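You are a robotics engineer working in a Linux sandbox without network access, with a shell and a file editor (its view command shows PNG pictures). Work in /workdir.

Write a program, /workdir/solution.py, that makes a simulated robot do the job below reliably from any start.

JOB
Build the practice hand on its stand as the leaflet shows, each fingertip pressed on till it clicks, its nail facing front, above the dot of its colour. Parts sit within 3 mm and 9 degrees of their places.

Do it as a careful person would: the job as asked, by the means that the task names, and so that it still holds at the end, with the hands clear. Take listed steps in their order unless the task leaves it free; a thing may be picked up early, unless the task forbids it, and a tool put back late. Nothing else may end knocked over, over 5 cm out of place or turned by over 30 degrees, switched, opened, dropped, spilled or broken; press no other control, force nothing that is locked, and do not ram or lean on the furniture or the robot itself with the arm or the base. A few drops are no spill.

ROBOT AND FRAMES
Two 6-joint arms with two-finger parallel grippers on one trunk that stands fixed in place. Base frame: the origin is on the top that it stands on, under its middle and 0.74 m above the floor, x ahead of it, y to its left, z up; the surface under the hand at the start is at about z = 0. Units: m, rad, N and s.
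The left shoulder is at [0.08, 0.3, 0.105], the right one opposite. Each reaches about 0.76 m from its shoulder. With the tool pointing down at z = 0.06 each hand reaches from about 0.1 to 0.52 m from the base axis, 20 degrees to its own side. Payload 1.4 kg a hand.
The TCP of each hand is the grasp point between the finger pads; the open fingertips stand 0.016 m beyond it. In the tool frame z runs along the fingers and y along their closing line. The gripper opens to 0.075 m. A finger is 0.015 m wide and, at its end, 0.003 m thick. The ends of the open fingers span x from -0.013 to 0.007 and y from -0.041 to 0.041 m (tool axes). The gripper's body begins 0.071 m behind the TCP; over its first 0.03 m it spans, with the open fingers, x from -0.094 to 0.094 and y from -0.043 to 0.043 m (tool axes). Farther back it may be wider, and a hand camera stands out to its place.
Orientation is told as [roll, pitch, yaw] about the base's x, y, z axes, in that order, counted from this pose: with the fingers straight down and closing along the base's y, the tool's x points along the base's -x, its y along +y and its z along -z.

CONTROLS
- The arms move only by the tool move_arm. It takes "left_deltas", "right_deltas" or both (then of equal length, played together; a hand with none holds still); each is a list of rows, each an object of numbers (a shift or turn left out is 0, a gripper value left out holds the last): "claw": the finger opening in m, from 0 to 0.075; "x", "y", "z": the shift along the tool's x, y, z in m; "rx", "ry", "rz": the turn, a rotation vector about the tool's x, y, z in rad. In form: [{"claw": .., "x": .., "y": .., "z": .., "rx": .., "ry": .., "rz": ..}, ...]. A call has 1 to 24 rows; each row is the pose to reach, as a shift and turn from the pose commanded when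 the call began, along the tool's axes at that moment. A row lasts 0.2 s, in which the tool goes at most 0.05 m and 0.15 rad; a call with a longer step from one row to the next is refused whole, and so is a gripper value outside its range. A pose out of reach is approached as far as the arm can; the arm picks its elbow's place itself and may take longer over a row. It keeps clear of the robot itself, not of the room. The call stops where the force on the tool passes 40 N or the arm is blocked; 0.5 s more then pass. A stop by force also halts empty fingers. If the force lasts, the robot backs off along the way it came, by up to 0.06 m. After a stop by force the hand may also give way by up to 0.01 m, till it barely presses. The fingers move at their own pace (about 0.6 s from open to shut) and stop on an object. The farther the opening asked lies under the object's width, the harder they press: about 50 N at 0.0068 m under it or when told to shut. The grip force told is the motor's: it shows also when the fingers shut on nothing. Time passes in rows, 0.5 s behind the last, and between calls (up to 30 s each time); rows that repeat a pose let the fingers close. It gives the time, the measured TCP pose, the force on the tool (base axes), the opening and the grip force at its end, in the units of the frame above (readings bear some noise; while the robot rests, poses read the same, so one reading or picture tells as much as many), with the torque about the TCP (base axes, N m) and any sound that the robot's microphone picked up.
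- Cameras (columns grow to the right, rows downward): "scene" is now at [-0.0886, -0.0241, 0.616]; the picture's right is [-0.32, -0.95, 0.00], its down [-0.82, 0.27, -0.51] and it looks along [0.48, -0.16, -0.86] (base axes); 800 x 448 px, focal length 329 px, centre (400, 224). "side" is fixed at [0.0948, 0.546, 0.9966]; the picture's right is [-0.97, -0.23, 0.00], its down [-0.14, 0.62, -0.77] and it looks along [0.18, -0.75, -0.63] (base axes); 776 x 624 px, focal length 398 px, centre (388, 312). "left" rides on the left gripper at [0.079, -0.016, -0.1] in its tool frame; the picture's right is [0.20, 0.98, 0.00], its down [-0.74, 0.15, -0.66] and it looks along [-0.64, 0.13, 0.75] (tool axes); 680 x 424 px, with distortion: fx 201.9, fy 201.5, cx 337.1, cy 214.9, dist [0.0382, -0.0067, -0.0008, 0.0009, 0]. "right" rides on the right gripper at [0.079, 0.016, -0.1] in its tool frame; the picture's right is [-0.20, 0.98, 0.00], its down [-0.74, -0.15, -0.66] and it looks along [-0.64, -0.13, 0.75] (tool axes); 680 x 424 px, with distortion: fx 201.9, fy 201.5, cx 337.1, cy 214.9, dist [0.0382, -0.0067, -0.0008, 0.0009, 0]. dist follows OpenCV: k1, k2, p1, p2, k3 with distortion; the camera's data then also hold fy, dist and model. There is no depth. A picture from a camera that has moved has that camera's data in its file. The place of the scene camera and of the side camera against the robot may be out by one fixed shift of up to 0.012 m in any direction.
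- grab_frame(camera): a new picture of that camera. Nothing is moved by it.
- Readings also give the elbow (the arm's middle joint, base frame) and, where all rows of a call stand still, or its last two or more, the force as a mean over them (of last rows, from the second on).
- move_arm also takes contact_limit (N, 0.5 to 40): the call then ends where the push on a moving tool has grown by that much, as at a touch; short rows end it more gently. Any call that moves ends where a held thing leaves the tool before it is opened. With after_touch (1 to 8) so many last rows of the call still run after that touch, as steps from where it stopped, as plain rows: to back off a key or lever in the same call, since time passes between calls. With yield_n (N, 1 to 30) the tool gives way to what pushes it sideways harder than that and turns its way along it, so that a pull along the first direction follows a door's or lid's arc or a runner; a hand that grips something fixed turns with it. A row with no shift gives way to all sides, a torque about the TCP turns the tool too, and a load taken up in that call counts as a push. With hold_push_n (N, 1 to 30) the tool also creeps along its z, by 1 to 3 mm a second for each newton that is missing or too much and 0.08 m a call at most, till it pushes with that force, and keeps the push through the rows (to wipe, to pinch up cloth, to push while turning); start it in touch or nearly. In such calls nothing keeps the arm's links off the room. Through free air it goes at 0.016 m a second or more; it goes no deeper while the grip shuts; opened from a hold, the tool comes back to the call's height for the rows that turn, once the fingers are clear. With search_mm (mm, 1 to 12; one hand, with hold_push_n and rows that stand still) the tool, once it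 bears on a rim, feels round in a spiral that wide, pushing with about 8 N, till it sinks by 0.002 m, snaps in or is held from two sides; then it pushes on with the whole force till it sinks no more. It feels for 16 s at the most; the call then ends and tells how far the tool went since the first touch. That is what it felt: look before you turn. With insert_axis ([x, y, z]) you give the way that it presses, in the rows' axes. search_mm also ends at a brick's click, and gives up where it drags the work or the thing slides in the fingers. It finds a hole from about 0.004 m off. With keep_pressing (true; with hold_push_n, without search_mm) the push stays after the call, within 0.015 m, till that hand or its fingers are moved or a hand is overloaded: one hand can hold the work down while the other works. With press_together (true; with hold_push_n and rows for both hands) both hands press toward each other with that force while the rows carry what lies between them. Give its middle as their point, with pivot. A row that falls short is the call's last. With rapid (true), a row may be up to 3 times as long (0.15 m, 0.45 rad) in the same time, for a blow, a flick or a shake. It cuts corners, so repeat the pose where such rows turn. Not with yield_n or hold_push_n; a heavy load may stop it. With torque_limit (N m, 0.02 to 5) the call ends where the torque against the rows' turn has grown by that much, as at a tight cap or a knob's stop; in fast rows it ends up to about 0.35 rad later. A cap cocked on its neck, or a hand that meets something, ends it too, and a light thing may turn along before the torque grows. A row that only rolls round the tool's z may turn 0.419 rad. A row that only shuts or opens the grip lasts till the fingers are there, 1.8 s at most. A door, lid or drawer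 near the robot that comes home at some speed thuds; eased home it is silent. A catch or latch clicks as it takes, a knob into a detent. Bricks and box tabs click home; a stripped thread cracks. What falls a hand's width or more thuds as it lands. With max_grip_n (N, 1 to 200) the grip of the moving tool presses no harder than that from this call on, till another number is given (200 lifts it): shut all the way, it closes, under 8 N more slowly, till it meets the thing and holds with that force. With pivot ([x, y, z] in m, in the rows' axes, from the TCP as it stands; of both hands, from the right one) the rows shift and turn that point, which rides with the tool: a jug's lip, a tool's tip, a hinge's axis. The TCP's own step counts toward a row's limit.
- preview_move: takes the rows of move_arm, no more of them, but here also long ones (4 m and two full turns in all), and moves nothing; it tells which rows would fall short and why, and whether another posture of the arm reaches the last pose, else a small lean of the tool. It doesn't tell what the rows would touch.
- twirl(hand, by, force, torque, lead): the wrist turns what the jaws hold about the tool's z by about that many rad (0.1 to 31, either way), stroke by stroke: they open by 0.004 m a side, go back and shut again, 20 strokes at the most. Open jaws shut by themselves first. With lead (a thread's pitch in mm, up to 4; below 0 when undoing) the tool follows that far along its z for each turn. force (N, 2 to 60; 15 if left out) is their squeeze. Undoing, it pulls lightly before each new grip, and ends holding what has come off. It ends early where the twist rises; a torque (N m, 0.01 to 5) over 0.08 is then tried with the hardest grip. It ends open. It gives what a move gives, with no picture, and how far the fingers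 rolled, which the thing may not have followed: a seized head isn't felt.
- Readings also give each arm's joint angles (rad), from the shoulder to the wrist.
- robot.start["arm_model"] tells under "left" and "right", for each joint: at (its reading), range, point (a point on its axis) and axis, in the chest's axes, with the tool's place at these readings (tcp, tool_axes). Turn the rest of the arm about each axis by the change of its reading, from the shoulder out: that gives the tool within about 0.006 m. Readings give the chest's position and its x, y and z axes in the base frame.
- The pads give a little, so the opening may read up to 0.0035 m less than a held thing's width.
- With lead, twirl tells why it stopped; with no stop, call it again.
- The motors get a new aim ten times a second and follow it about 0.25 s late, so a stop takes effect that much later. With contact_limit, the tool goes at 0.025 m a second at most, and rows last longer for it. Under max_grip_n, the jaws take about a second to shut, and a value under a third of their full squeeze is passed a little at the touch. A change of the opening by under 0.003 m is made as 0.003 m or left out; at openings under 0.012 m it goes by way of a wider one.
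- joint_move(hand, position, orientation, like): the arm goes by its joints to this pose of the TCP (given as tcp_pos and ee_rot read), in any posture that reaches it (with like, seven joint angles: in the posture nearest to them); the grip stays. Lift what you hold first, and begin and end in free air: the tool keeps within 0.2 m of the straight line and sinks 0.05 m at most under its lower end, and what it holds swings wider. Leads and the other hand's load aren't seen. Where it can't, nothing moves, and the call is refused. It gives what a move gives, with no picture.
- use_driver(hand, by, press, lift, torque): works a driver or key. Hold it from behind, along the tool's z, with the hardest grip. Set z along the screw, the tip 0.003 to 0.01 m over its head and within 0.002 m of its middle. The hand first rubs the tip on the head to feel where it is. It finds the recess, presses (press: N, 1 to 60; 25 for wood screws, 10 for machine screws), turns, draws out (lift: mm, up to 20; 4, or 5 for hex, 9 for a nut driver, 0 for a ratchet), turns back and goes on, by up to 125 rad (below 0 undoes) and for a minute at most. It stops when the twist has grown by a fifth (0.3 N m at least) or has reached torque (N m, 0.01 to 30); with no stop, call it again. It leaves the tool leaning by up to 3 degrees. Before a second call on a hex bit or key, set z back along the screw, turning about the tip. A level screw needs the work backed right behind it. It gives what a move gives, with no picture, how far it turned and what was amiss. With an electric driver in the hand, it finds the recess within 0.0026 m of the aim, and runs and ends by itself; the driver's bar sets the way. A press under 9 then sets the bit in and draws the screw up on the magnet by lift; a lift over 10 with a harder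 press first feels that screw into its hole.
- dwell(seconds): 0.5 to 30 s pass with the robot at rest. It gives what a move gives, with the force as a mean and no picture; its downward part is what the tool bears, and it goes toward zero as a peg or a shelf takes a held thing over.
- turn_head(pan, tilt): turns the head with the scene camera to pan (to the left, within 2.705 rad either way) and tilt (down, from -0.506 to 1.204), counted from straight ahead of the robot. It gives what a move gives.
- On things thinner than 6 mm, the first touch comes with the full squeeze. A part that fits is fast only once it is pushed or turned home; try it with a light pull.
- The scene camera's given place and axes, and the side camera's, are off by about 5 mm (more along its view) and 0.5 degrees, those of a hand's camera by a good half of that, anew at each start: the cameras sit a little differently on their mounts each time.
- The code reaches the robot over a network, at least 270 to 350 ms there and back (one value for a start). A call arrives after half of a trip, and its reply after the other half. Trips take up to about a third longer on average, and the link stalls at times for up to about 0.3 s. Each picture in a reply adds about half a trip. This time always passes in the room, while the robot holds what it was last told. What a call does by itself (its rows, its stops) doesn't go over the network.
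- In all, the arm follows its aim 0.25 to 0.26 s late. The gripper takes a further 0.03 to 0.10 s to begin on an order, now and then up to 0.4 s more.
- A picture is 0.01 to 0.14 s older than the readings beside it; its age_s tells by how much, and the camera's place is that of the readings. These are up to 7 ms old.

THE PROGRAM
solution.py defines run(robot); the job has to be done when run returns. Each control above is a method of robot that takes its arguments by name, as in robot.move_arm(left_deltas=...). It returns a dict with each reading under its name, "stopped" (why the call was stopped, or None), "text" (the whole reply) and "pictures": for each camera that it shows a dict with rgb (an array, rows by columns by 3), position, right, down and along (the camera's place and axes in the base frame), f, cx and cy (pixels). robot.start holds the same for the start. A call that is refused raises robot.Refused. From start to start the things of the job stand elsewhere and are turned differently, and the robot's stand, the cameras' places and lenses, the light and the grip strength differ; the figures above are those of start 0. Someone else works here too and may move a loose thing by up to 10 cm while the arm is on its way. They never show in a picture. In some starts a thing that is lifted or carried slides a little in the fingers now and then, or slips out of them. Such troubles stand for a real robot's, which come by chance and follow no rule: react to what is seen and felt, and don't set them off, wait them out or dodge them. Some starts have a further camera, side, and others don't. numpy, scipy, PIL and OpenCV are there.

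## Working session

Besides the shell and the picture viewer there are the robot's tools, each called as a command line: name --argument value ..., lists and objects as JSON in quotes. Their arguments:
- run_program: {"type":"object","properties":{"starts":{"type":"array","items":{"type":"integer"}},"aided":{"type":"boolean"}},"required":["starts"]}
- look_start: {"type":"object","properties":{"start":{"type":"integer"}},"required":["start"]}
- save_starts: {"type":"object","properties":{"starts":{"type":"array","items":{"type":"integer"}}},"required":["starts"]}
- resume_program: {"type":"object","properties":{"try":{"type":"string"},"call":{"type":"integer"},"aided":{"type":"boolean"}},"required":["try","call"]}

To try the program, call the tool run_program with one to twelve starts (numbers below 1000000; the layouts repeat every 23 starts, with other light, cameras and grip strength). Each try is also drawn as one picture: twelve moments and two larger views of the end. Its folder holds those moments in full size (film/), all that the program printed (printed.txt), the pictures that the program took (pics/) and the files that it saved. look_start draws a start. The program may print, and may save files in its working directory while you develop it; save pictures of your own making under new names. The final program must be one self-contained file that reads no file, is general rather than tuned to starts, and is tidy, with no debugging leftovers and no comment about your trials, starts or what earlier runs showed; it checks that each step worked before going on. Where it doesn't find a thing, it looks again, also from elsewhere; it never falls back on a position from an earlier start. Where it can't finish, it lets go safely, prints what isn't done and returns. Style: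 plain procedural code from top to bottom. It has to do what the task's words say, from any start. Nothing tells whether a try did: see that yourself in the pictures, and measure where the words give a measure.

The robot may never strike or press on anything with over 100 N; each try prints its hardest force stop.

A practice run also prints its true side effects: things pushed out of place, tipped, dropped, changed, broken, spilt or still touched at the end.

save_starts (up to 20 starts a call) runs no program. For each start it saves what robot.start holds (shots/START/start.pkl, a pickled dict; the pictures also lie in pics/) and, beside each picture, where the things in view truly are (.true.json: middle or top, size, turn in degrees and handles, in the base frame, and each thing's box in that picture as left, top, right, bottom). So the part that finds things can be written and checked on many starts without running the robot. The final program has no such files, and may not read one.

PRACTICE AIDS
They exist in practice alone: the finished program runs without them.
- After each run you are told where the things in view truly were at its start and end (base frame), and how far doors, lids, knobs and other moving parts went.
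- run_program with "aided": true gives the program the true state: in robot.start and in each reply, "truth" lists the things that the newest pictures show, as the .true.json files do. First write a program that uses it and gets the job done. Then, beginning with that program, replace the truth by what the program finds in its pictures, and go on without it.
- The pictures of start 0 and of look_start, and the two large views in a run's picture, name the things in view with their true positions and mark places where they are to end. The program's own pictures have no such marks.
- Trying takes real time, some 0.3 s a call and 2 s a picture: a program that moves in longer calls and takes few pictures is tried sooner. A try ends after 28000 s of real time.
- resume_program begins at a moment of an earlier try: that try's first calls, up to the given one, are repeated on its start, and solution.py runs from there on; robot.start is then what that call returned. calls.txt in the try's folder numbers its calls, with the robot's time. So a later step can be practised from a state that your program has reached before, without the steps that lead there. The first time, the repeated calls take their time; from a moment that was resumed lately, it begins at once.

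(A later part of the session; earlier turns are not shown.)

View /workdir/v/a.png

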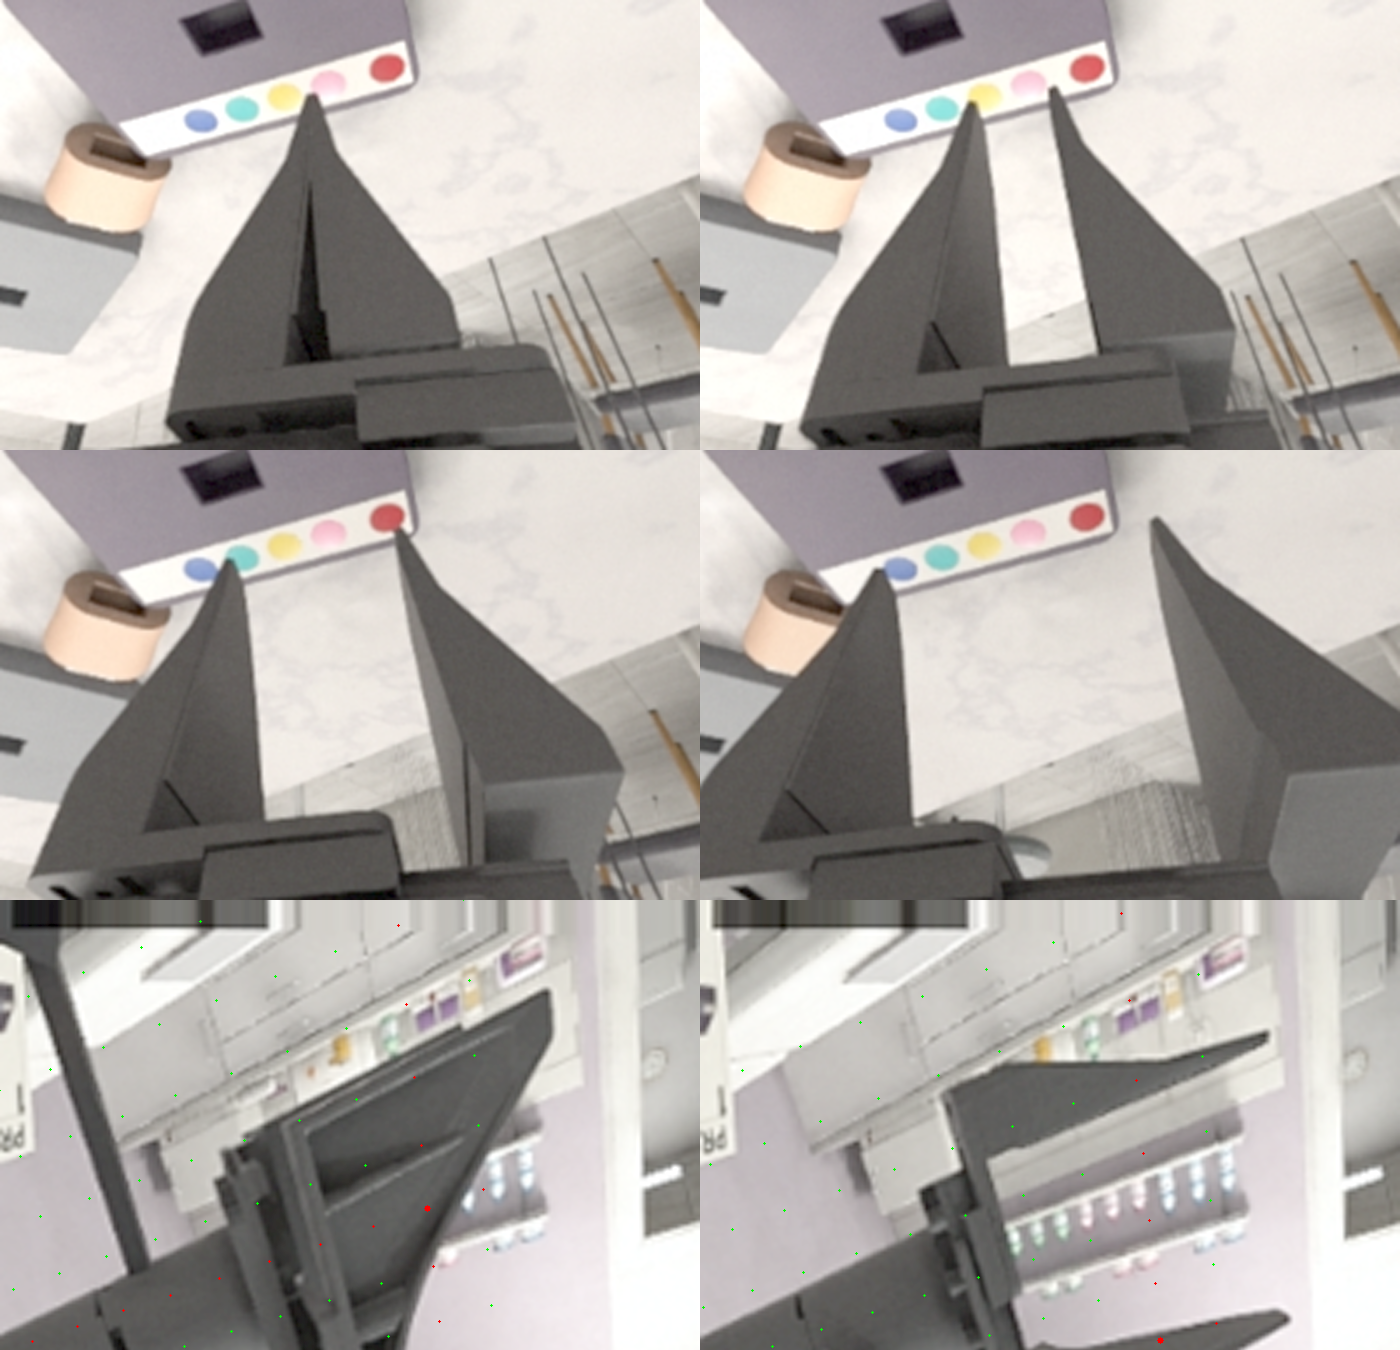

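```bash
cd /workdir && ls && wc -l *.py src/*.py && cat lib0.py
```

```text
__pycache__
ba.py
ba0.pkl
ba1.pkl
calib.py
calib2.py
cams0.pkl
dev.py
gv.pkl
lib0.py
mkviews.py
par.json
pics
runs
shapes0.py
shots
showpar.py
solution.py
src
start0
truth.py
v
views0.pkl
views1.pkl
   61 ba.py
   50 calib.py
   40 calib2.py
   23 dev.py
  134 lib0.py
   36 mkviews.py
   51 shapes0.py
    8 showpar.py
   26 solution.py
    8 truth.py
   66 src/a_math.py
  160 src/c_sight.py
   37 src/d_view.py
  700 total
import numpy as np, pickle, time, cv2
from scipy.spatial.transform import Rotation as Rot
DOWN=np.diag([-1.,1,-1])
def rv(v): return Rot.from_rotvec(v).as_matrix()
def logR(R): return Rot.from_matrix(R).as_rotvec()
def T(R=np.eye(3),p=(0,0,0)):
    M=np.eye(4); M[:3,:3]=R; M[:3,3]=p; return M
def inv(M): return T(M[:3,:3].T,-M[:3,:3].T@M[:3,3])
def Rx(a): return rv([a,0,0])
def Ry(a): return rv([0,a,0])
def Rz(a): return rv([0,0,a])
def read_pose(r,h): return T(Rot.from_euler('xyz',r[h+'_ee_rot']).as_matrix()@DOWN,r[h+'_tcp_pos'])
SIDE={'left':1,'right':-1}
L2,L3,L4,TX,TZ=0.264,0.2522,0.0739,0.0440,0.1665
A3=0.2402
def qcan(r,h):
    q=np.array(r[h+'_joint angles'])[[0,1,3,4,5,6]]; s=-SIDE[h]
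    return np.array([s*q[0],q[1],q[2],q[3],s*(q[4]-np.pi/2),s*q[5]])
LO=np.array([-2.58,-1.536,0.035,-1.536,-1.536,-2.059]);HI=np.array([2.58,2.059,3.054,1.536,1.536,2.059])
def fk(q,h):
    M=T(Rz(q[0]),[0.06,0.3*SIDE[h],0.105])@T(Ry(q[1]),[0.02,0,0])@T(Ry(q[2]),[0,0,L2])
    M=M@T(Ry(q[3]),[-L3*np.sin(A3),0,L3*np.cos(A3)])@T(Rx(q[4]),[0,0,L4])@T(Rz(q[5]))@T(p=[TX,0,TZ])
    return M
def ik(M,h):
    R=M[:3,:3]; W=M[:3,3]-R@[TX,0,TZ]-[0.06,0.3*SIDE[h],0.105]
    q0=np.arctan2(W[1],W[0]); R1=Rz(-q0)@R
    z=R1[:,2]; q4=-np.arcsin(z[1]); P=np.arctan2(z[0],z[2])%(2*np.pi)
    R2=Rx(-q4)@Ry(-P)@R1; q5=np.arctan2(R2[1,0],R2[0,0])
    r=np.hypot(W[0],W[1])-0.02-L4*np.sin(P); zz=W[2]-L4*np.cos(P)
    c=(r*r+zz*zz-L2**2-L3**2)/(2*L2*L3)
    if abs(c)>1: return None
    e=np.arccos(c); q1=np.arctan2(r,zz)-np.arctan2(L3*np.sin(e),L2+L3*np.cos(e)); q2=e+A3
    return np.array([q0,q1,q2,P-q1-q2,q4,q5])
def ok(q,m=0.03): return q is not None and np.all(q>LO+m) and np.all(q<HI-m)
def tool(p,yaw=0,tilt=0): return T(Rz(np.radians(yaw))@Ry(-np.radians(tilt))@DOWN,p)
class Bot:
    def __init__(s,robot):
        s.r=robot; s.last=robot.start; s.log=[]; s.cmd={h:read_pose(robot.start,h) for h in SIDE}
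    def rec(s,kind,h,r,**k):
        s.last=r; s.log.append(dict(kind=kind,h=h,cmd=s.cmd[h].copy(),r={a:b for a,b in r.items() if a!='pictures'},**k))
        extra=[l for l in r['text'].split('\n') if not l.startswith(('left_','right_','chest','clock','head','right joints allow','left joints allow'))]
        if extra or r['stopped']: print('   !',len(s.log),kind,r['stopped'],extra)
    def jm(s,h,M):
        r=s.r.joint_move(hand=h,position=[float(v) for v in M[:3,3]],orientation=[float(v) for v in Rot.from_matrix(M[:3,:3]@DOWN).as_euler('xyz')])
        s.cmd[h]=M.copy(); s.rec('jm',h,r); return r
    def rows(s,h,poses,claw=None,**k):
        rows=[]
        for M in poses:
            D=inv(s.cmd[h])@M
            row=dict(zip(['x','y','z','rx','ry','rz'],map(float,np.r_[D[:3,3],logR(D[:3,:3])])))
            if claw is not None: row['claw']=claw
            rows.append(row)
        r=s.r.move_arm(**{h+'_deltas':rows},**k); s.cmd[h]=poses[-1].copy(); s.rec('mv',h,r,k=k,poses=poses); return r
    def line(s,h,M,step=0.04,astep=0.13,hold=1,**k):
        A=s.cmd[h]; d=M[:3,3]-A[:3,3]; w=logR(A[:3,:3].T@M[:3,:3])
        n=int(max(1,np.ceil(max(np.linalg.norm(d)/step,np.linalg.norm(w)/astep))))
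        P=[T(A[:3,:3]@rv(w*i/n),A[:3,3]+d*i/n) for i in range(1,n+1)]+[M]*hold
        for i in range(0,len(P),24): r=s.rows(h,P[i:i+24],**k)
        return r
    def jline(s,h,M,hold=1,**k):
        a=ik(s.cmd[h],h); b=ik(M,h); n=1
        while True:
            P=[fk(a+(b-a)*i/n,h) for i in range(n+1)]
            D=[inv(P[i])@P[i+1] for i in range(n)]
            if all(np.linalg.norm(d[:3,3])<0.045 and np.linalg.norm(logR(d[:3,:3]))<0.14 for d in D): break
            n+=1
        P=P[1:]+[M]*hold
        for i in range(0,len(P),24): r=s.rows(h,P[i:i+24],**k)
        return r
    def pic(s,c,tag=''):
        r=s.r.grab_frame(camera=c); p=r['pictures'][c]
        s.log.append(dict(kind='pic',cam=c,pic=p,tag=tag,r={a:b for a,b in s.last.items() if a!='pictures'},truth=r.get('truth'),cmd={h:m.copy() for h,m in s.cmd.items()}))
        return p
    def save(s): pickle.dump(s.log,open('log.pkl','wb'))
CAM={'right':T(np.array([[-0.203,0.979,0],[-0.738,-0.153,-0.657],[-0.643,-0.133,0.754]]).T,[0.079,0.016,-0.1]),
     'left':T(np.array([[0.203,0.979,0],[-0.738,0.153,-0.657],[-0.643,0.133,0.754]]).T,[0.079,-0.016,-0.1])}
GP=np.array([[x,y,0.016] for x in(-.013,.007) for y in(-.041,.041)]+[[x,y,z] for x in(-.094,0,.11) for y in(-.06,0,.06) for z in(-.071,-.11)]+[[x,y,-0.04] for x in(-.03,.03) for y in(-.06,.06)])
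def views(h,target,n,zmin,dist=(0.11,0.2),xmax=0.47,seed=0,keep=None):
    rng=np.random.default_rng(seed); C=[]
    for i in range(40000):
        R=Rz(rng.uniform(-np.pi,np.pi))@Ry(rng.uniform(-1,1))@Rx(rng.uniform(-.7,.7))@DOWN
        u=np.array([rng.uniform(-.7,.7),rng.uniform(-.75,-.3),1]); u*=rng.uniform(*dist)/np.linalg.norm(u)
        M=T(R,target-R@(CAM[h][:3,:3]@u+CAM[h][:3,3]))
        P=GP@R.T+M[:3,3]
        if P[:,2].min()<zmin or P[:,0].max()>xmax or P[:,0].min()<0.05: continue
        q=ik(M,h)
        if not ok(q,0.1) or abs(q[4])>0.9 or q[1]<-0.6: continue
        v=(M@CAM[h])[:3,3]-target; C.append((M,v/np.linalg.norm(v),q))
        if len(C)>400: break
    S=[max(C,key=lambda c:c[1][2])]
    while len(S)<n: S.append(max(C,key=lambda c:min(np.linalg.norm(c[1]-s[1]) for s in S)))
    S.sort(key=lambda s:s[2][5])
    return [s[0] for s in S]
def _grip_pts():
    P=[]
    for z in np.arange(0.016,-0.075,-0.012):
        w=(0.016-z)/0.087
        for x in(-.013-0.03*w,0,.007+0.01*w):
            for y in(.037,.041+0.02*w): P+=[[x,y,z],[x,-y,z]]
    for x in np.arange(-.094,.11,.015):
        for y in np.arange(-.05,.051,.02): P+=[[x,y,-.071],[x,y,-.12]]
    return np.array(P)
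GP=_grip_pts()
def clear(P,things):
    d=P[:,2].min()
    for t in things:
        if 'size' not in t: continue
        L=(P-t['centre'])@Rz(np.radians(t['yaw']))
        sz=np.array(t['size'])/2
        if t['tilt']>20: sz[:]=sz.max()
        d=min(d,np.linalg.norm(np.maximum(abs(L)-sz,0),axis=1).min())
    return d
def views(h,target,n,things,dist=(0.11,0.2),seed=0,gap=0.025):
    rng=np.random.default_rng(seed); C=[]
    for i in range(30000):
        R=Rz(rng.uniform(-np.pi,np.pi))@Ry(rng.uniform(-1,1))@Rx(rng.uniform(-.8,.8))@DOWN
        u=np.array([rng.uniform(-.9,.9),rng.uniform(-.8,-.25),1]); u*=rng.uniform(*dist)/np.linalg.norm(u)
        M=T(R,target-R@(CAM[h][:3,:3]@u+CAM[h][:3,3]))
        P=GP@R.T+M[:3,3]
        if P[:,2].min()<0.04 or P[:,0].min()<0.08 or clear(P,things)<gap: continue
        q=ik(M,h)
        if not ok(q,0.1) or abs(q[4])>0.9 or q[1]<-0.6: continue
        v=(M@CAM[h])[:3,3]-target; C.append((M,v/np.linalg.norm(v),q))
        if len(C)>300: break
    print('cands',len(C))
    S=[max(C,key=lambda c:c[1][2])]
    while len(S)<n: S.append(max(C,key=lambda c:min(np.linalg.norm(c[1]-s[1]) for s in S)))
    S.sort(key=lambda s:s[2][5])
    return [s[0] for s in S]
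def lifted(M,h,z=0.19):
    for dz in np.arange(max(0,z-M[2,3]),-0.001,-0.01):
        N=T(M[:3,:3],M[:3,3]+[0,0,dz])
        if ok(ik(N,h)): return N
    return M
```

```bash
cd /workdir && cat src/a_math.py src/c_sight.py src/d_view.py
```

```text
"""Build the practice hand on its stand."""
import cv2
import numpy as np
from scipy.spatial import ConvexHull
from scipy.spatial.transform import Rotation

MM = 0.001
DEG = np.pi / 180
EX, EY, EZ = np.eye(3)


# ---------------------------------------------------------------- poses

def turn(v):
    return cv2.Rodrigues(np.array(v, float))[0]


def turn_vector(R):
    return Rotation.from_matrix(R).as_rotvec()


def pose(R=None, p=(0, 0, 0)):
    T = np.eye(4)
    if R is not None:
        T[:3, :3] = R
    T[:3, 3] = p
    return T


def shift(x, y, z):
    return pose(p=(x, y, z))


def spin(axis, angle):
    return pose(turn(axis * angle))


def inverse(T):
    return pose(T[:3, :3].T, -T[:3, :3].T @ T[:3, 3])


def carry(T, points):
    return points @ T[:3, :3].T + T[:3, 3]


def nudged(T, d):
    """T shifted by d[:3] and turned by d[3:], both in its own axes."""
    return T @ pose(turn(d[3:]), d[:3])


def offset(A, B):
    """The nudge that takes pose A to pose B."""
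    D = inverse(A) @ B
    return np.r_[D[:3, 3], turn_vector(D[:3, :3])]


def moved(T, v):
    return pose(T[:3, :3], T[:3, 3] + v)


def norm(v):
    return np.linalg.norm(v, axis=-1)


def unit(v):
    return v / np.maximum(norm(v), 1e-12)[..., None]


# ---------------------------------------------------------------- solids

def ring(z, a, b, ra=None, rb=None, x=0.0, y=0.0, n=6):
    """A rectangle of half sides a, b with corners rounded by ra, rb (mm), at height z."""
    ra = a if ra is None else ra
    rb = min(b, b if ra == a else ra) if rb is None else rb
    t = np.concatenate([np.linspace(k, k + 1, n + 1) for k in range(4)]) * np.pi / 2
    sx = np.repeat([1, -1, -1, 1], n + 1)
    sy = np.repeat([1, 1, -1, -1], n + 1)
    return np.c_[x + sx * (a - ra) + ra * np.cos(t), y + sy * (b - rb) + rb * np.sin(t), z + 0 * t] * MM


def solid(pieces, marks=()):
    """Convex pieces (colour, points) and flat marks (colour, colour around it, closed outline)."""
    corners, planes, first, edges, faces, colours = [], [], [], [], [], []
    for colour, points in pieces:
        hull = ConvexHull(points)
        _, keep, face = np.unique(hull.equations.round(5), axis=0, return_index=True, return_inverse=True)
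        face = face.ravel() + sum(map(len, planes))
        first.append(sum(map(len, planes)))
        planes.append(hull.equations[keep])
        for k in range(3):
            other = hull.neighbors[:, k]
            real = face < face[other]
            edges.append(np.delete(hull.simplices, k, 1)[real] + sum(map(len, corners)))
            faces.append(np.c_[face, face[other]][real])
            colours += [(colour, -1)] * real.sum()
        corners.append(points)
    bulk = np.vstack(corners)
    planes = np.vstack(planes)
    faces = np.vstack(faces)
    normals = [planes[faces]]
    for colour, around, line in marks:
        up = unit(np.cross(line - line.mean(0), np.roll(line, -1, 0) - line.mean(0)).sum(0))
        k = np.arange(len(line))
        edges.append(np.c_[k, np.roll(k, -1)] + sum(map(len, corners)))
        normals.append(np.tile(np.r_[up, -up @ line[0]], (len(line), 2, 1)))
        colours += [(colour, around)] * len(line)
        corners.append(line)
    centre = (bulk.min(0) + bulk.max(0)) / 2
    return dict(corners=np.vstack(corners), bulk=bulk, planes=planes, first=np.array(first), edges=np.vstack(edges),
                sides=np.concatenate(normals), edge_colours=np.array(colours), colours=np.array([c for c, _ in pieces]),
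                centre=centre, radius=norm(bulk - centre).max())


def cast(shape, eye, rays):
    """Depth at which each ray from eye enters the shape (inf if it misses) and the colour met there."""
    depth, colour = np.full(len(rays), np.inf), np.full(len(rays), -1)
    to = shape['centre'] - eye
    near = np.flatnonzero(norm(np.cross(unit(rays), to)) < shape['radius'])
    if len(near):
        planes = shape['planes'].astype(np.float32)
        slope = rays[near].astype(np.float32) @ planes[:, :3].T
        t = -(planes[:, :3] @ eye + planes[:, 3]).astype(np.float32) / np.where(slope == 0, np.float32(1e-12), slope)
        enter = np.maximum.reduceat(np.where(slope < 0, t, -np.inf), shape['first'], 1)
        leave = np.minimum.reduceat(np.where(slope >= 0, t, np.inf), shape['first'], 1)
        enter = np.where((enter < leave) & (enter > 0), enter, np.inf)
        depth[near], colour[near] = enter.min(1), shape['colours'][enter.argmin(1)]
    return depth, colour


def cast_all(placed, rays):
    """Depth, colour and number of the nearest of the placed shapes (shape, pose in the camera's frame)."""
    depth, colour, owner = np.full(len(rays), np.inf), np.full(len(rays), -1), np.full(len(rays), -1)
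    for k, (shape, T) in enumerate(placed):
        d, c = cast(shape, -T[:3, :3].T @ T[:3, 3], rays @ T[:3, :3])
        nearer = d < depth
        depth[nearer], colour[nearer], owner[nearer] = d[nearer], c[nearer], k
    return depth, colour, owner


def pixels(view, points):
    return points[..., :2] / np.maximum(points[..., 2:], 1e-6) * view['f'] + view['centre']


def rays_at(view, uv):
    return np.concatenate([(uv - view['centre']) / view['f'], np.ones(uv.shape[:-1] + (1,))], -1)


def in_picture(view, uv, border=0):
    h, w = view['valid'].shape
    u, v = np.rint(np.clip(uv, -1, 9999)).astype(int).T
    inside = (u >= 0) & (u < w) & (v >= 0) & (v < h)
    return inside & (view['valid'][v.clip(0, h - 1), u.clip(0, w - 1)] > border)


def outline(view, placed, k, spacing=3.0):
    """Points on the visible outline and marks of placed shape k, with what lies on either side of them."""
    shape, T = placed[k]
    eye = -T[:3, :3].T @ T[:3, 3]
    facing = shape['sides'][..., :3] @ eye + shape['sides'][..., 3] > 0
    mark = shape['edge_colours'][:, 1] >= 0
    chosen = np.flatnonzero(np.where(mark, facing[:, 0], facing[:, 0] != facing[:, 1]))
    a, b = shape['corners'][shape['edges'][chosen].T]
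    middle = (a + b) / 2 - eye
    length = np.cumsum(norm(np.cross(b - a, unit(middle))) / np.maximum(norm(middle), 0.04)) * view['f'].mean()
    at = np.arange(spacing / 2, length[-1], spacing) if len(length) else np.zeros(0)
    e = np.searchsorted(length, at)
    start = np.r_[0, length][e]
    part = (at - start) / (length[e] - start)
    local = a[e] + part[:, None] * (b - a)[e]
    point = carry(T, local)
    uv = pixels(view, point)
    keep = (point[:, 2] > 0.02) & in_picture(view, uv, 4)
    e, part, local, point, uv = e[keep], part[keep], local[keep], point[keep], uv[keep]
    along, edge = unit((b - a)[e]), chosen[e]
    sides = shape['sides'][edge, :, :3]
    outward = np.where(mark[edge, None], np.cross(along, sides[:, 0]), sides.sum(1))
    tangent = unit(pixels(view, carry(T, local + 1e-4 * along)) - uv)
    normal = np.c_[tangent[:, 1], -tangent[:, 0]]
    normal *= np.sign(((pixels(view, carry(T, local + 1e-4 * outward)) - uv) * normal).sum(1))[:, None]
    inner, outer = shape['edge_colours'][edge].T
    depth, colour, owner = cast_all(placed, rays_at(view, np.vstack([uv - normal, uv + 2.5 * normal])))
    n = len(uv)
    own = (owner[:n] == k) & ((colour[:n] == inner) | mark[edge]) & (depth[:n] > point[:, 2] - np.where(mark[edge], 0.004, 0.02))
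    free = np.where(mark[edge], (owner[n:] == k) & (depth[n:] > point[:, 2] - 0.006) | (depth[n:] > point[:, 2]),
                    (colour[n:] != inner) & ((depth[n:] > point[:, 2] - 0.002) | (owner[n:] == k)))
    keep = own & free
    found = dict(local=local, uv=uv, normal=normal, inner=inner, outer=np.where(mark[edge], outer, colour[n:]), edge=edge, part=part)
    return {key: value[keep] for key, value in found.items()}


def sample(image, uv):
    uv = uv.astype(np.float32)
    flat = uv.reshape(-1, 2)
    flat = np.pad(flat, ((0, -len(flat) % 1024 + 1024), (0, 0))).reshape(-1, 1024, 2)
    got = cv2.remap(image, flat, None, cv2.INTER_LINEAR, borderMode=cv2.BORDER_REPLICATE)
    return got.reshape((-1,) + image.shape[2:])[:uv.size // 2].reshape(uv.shape[:-1] + image.shape[2:])


def edge_profiles(view, line, reach):
    """For each outline point, the steps of colour along its normal: their places (px) and how well they suit."""
    steps = np.arange(-reach - 3, reach + 3.25, 0.5)
    uv = line['uv'][:, None] + steps[:, None] * line['normal'][:, None]
    aside = line['normal'][:, None, ::-1] * [0.8, -0.8]
    colour = sum(sample(view['rgb'], uv + k * aside) for k in (-1, 0, 1)) / 3
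    like = np.zeros(uv.shape[:2], np.float32)
    for c in np.unique(line['inner']):
        like[line['inner'] == c] = sample(view['like'][c], uv[line['inner'] == c])
    inner, outer = (like[:, :-12] + like[:, 2:-10]) / 2, (like[:, 10:-2] + like[:, 12:]) / 2
    change = unit(colour[:, 10:-2] - colour[:, 2:-10])
    slope = colour[:, 2:] - colour[:, :-2]
    before, here, after = [(slope[:, k:slope.shape[1] - 10 + k] * change).sum(-1) for k in (4, 5, 6)]
    strength = norm(slope)
    peak = (strength[:, 5:-5] >= strength[:, 4:-6]) & (strength[:, 5:-5] > strength[:, 6:-4])
    fine = np.clip((after - before) / np.maximum(2 * (2 * here - before - after), 1e-6), -1, 1)
    suit = peak * np.clip(inner - outer, 0, 1) * np.clip(here / 0.04, 0, 1)
    best = np.argsort(-suit, 1)[:, :3]
    return np.take_along_axis(steps[6:-6] + 0.5 * fine, best, 1), np.take_along_axis(suit, best, 1)


def pixel_slopes(view, T, line):
    """How far each outline point moves along its normal (px) as its shape, at T in the camera, is nudged."""
    point = carry(T, line['local'])
    nf = line['normal'] * view['f']
    g = np.c_[nf, -(nf * point[:, :2]).sum(1) / point[:, 2]] / point[:, 2:]
    own = g @ T[:3, :3]
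    return np.c_[own, np.cross(line['local'], own)], -np.c_[g, np.cross(point, g)]


# ---------------------------------------------------------------- pictures

SKIN, GREY, PURPLE, WHITE, DARK, RED, PINK, YELLOW, TEAL, BLUE, HOLE, STEEL = range(12)
HUES = {SKIN: (-35, 24, 0.06, 0.16), RED: (7, 17, 0.4, 0.7), PINK: (28, 19, 0.15, 0.35), YELLOW: (-82, 22, 0.25, 0.6),
        TEAL: (178, 25, 0.2, 0.5), BLUE: (127, 25, 0.3, 0.55)}


def ramp(x, low, high):
    return np.clip((x - low) / (high - low), 0, 1)


def table_tint(pictures):
    """The colour cast of a camera, from the bright surfaces in its pictures."""
    rgb = np.vstack([p['rgb'][8:230:4, ::4].reshape(-1, 3) for p in pictures]) + 4.0
    rgb = rgb[rgb[:, 1] >= np.percentile(rgb[:, 1], 60)]
    return np.median(rgb / rgb[:, 1:2], 0)


def prepare(picture, tint):
    """The picture without distortion and colour cast, with a map of likeness for each colour."""
    f = np.array([picture['f'], picture.get('fy', picture['f'])])
    centre = np.array([picture['cx'], picture['cy']]) - 0.5
    K = np.array([[f[0], 0, centre[0]], [0, f[1], centre[1]], [0, 0, 1]])
    h, w = picture['rgb'].shape[:2]
    u, v = cv2.initUndistortRectifyMap(K, np.array(picture.get('dist', np.zeros(5)), float), None, K, (w, h), cv2.CV_32FC1)
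    rgb = cv2.remap((picture['rgb'] + np.float32(4)) / tint.astype(np.float32), u, v, cv2.INTER_CUBIC, borderMode=cv2.BORDER_REPLICATE)
    rgb = np.maximum(rgb, 1) / np.percentile(rgb[:h // 2:3, ::3, 1], 90)
    red, green, blue = np.log(cv2.GaussianBlur(rgb, (0, 0), 0.6)).transpose(2, 0, 1)
    depth, hue = cv2.cartToPolar(red - green, blue - green, angleInDegrees=True)
    like = {c: ramp(abs((hue - middle + 180) % 360 - 180), width, width / 2) * ramp(depth, low, high)
            for c, (middle, width, low, high) in HUES.items()}
    light = green / 0.25
    like.update({GREY: -light, PURPLE: -light, DARK: -light, HOLE: -light, WHITE: light, STEEL: -like[SKIN]})
    valid = np.minimum(np.minimum(u, w - 1 - u), np.minimum(v - 2, h - 1 - v))
    return dict(rgb=rgb, like=like, valid=valid, f=f, centre=centre, hue=hue, depth=depth)
```

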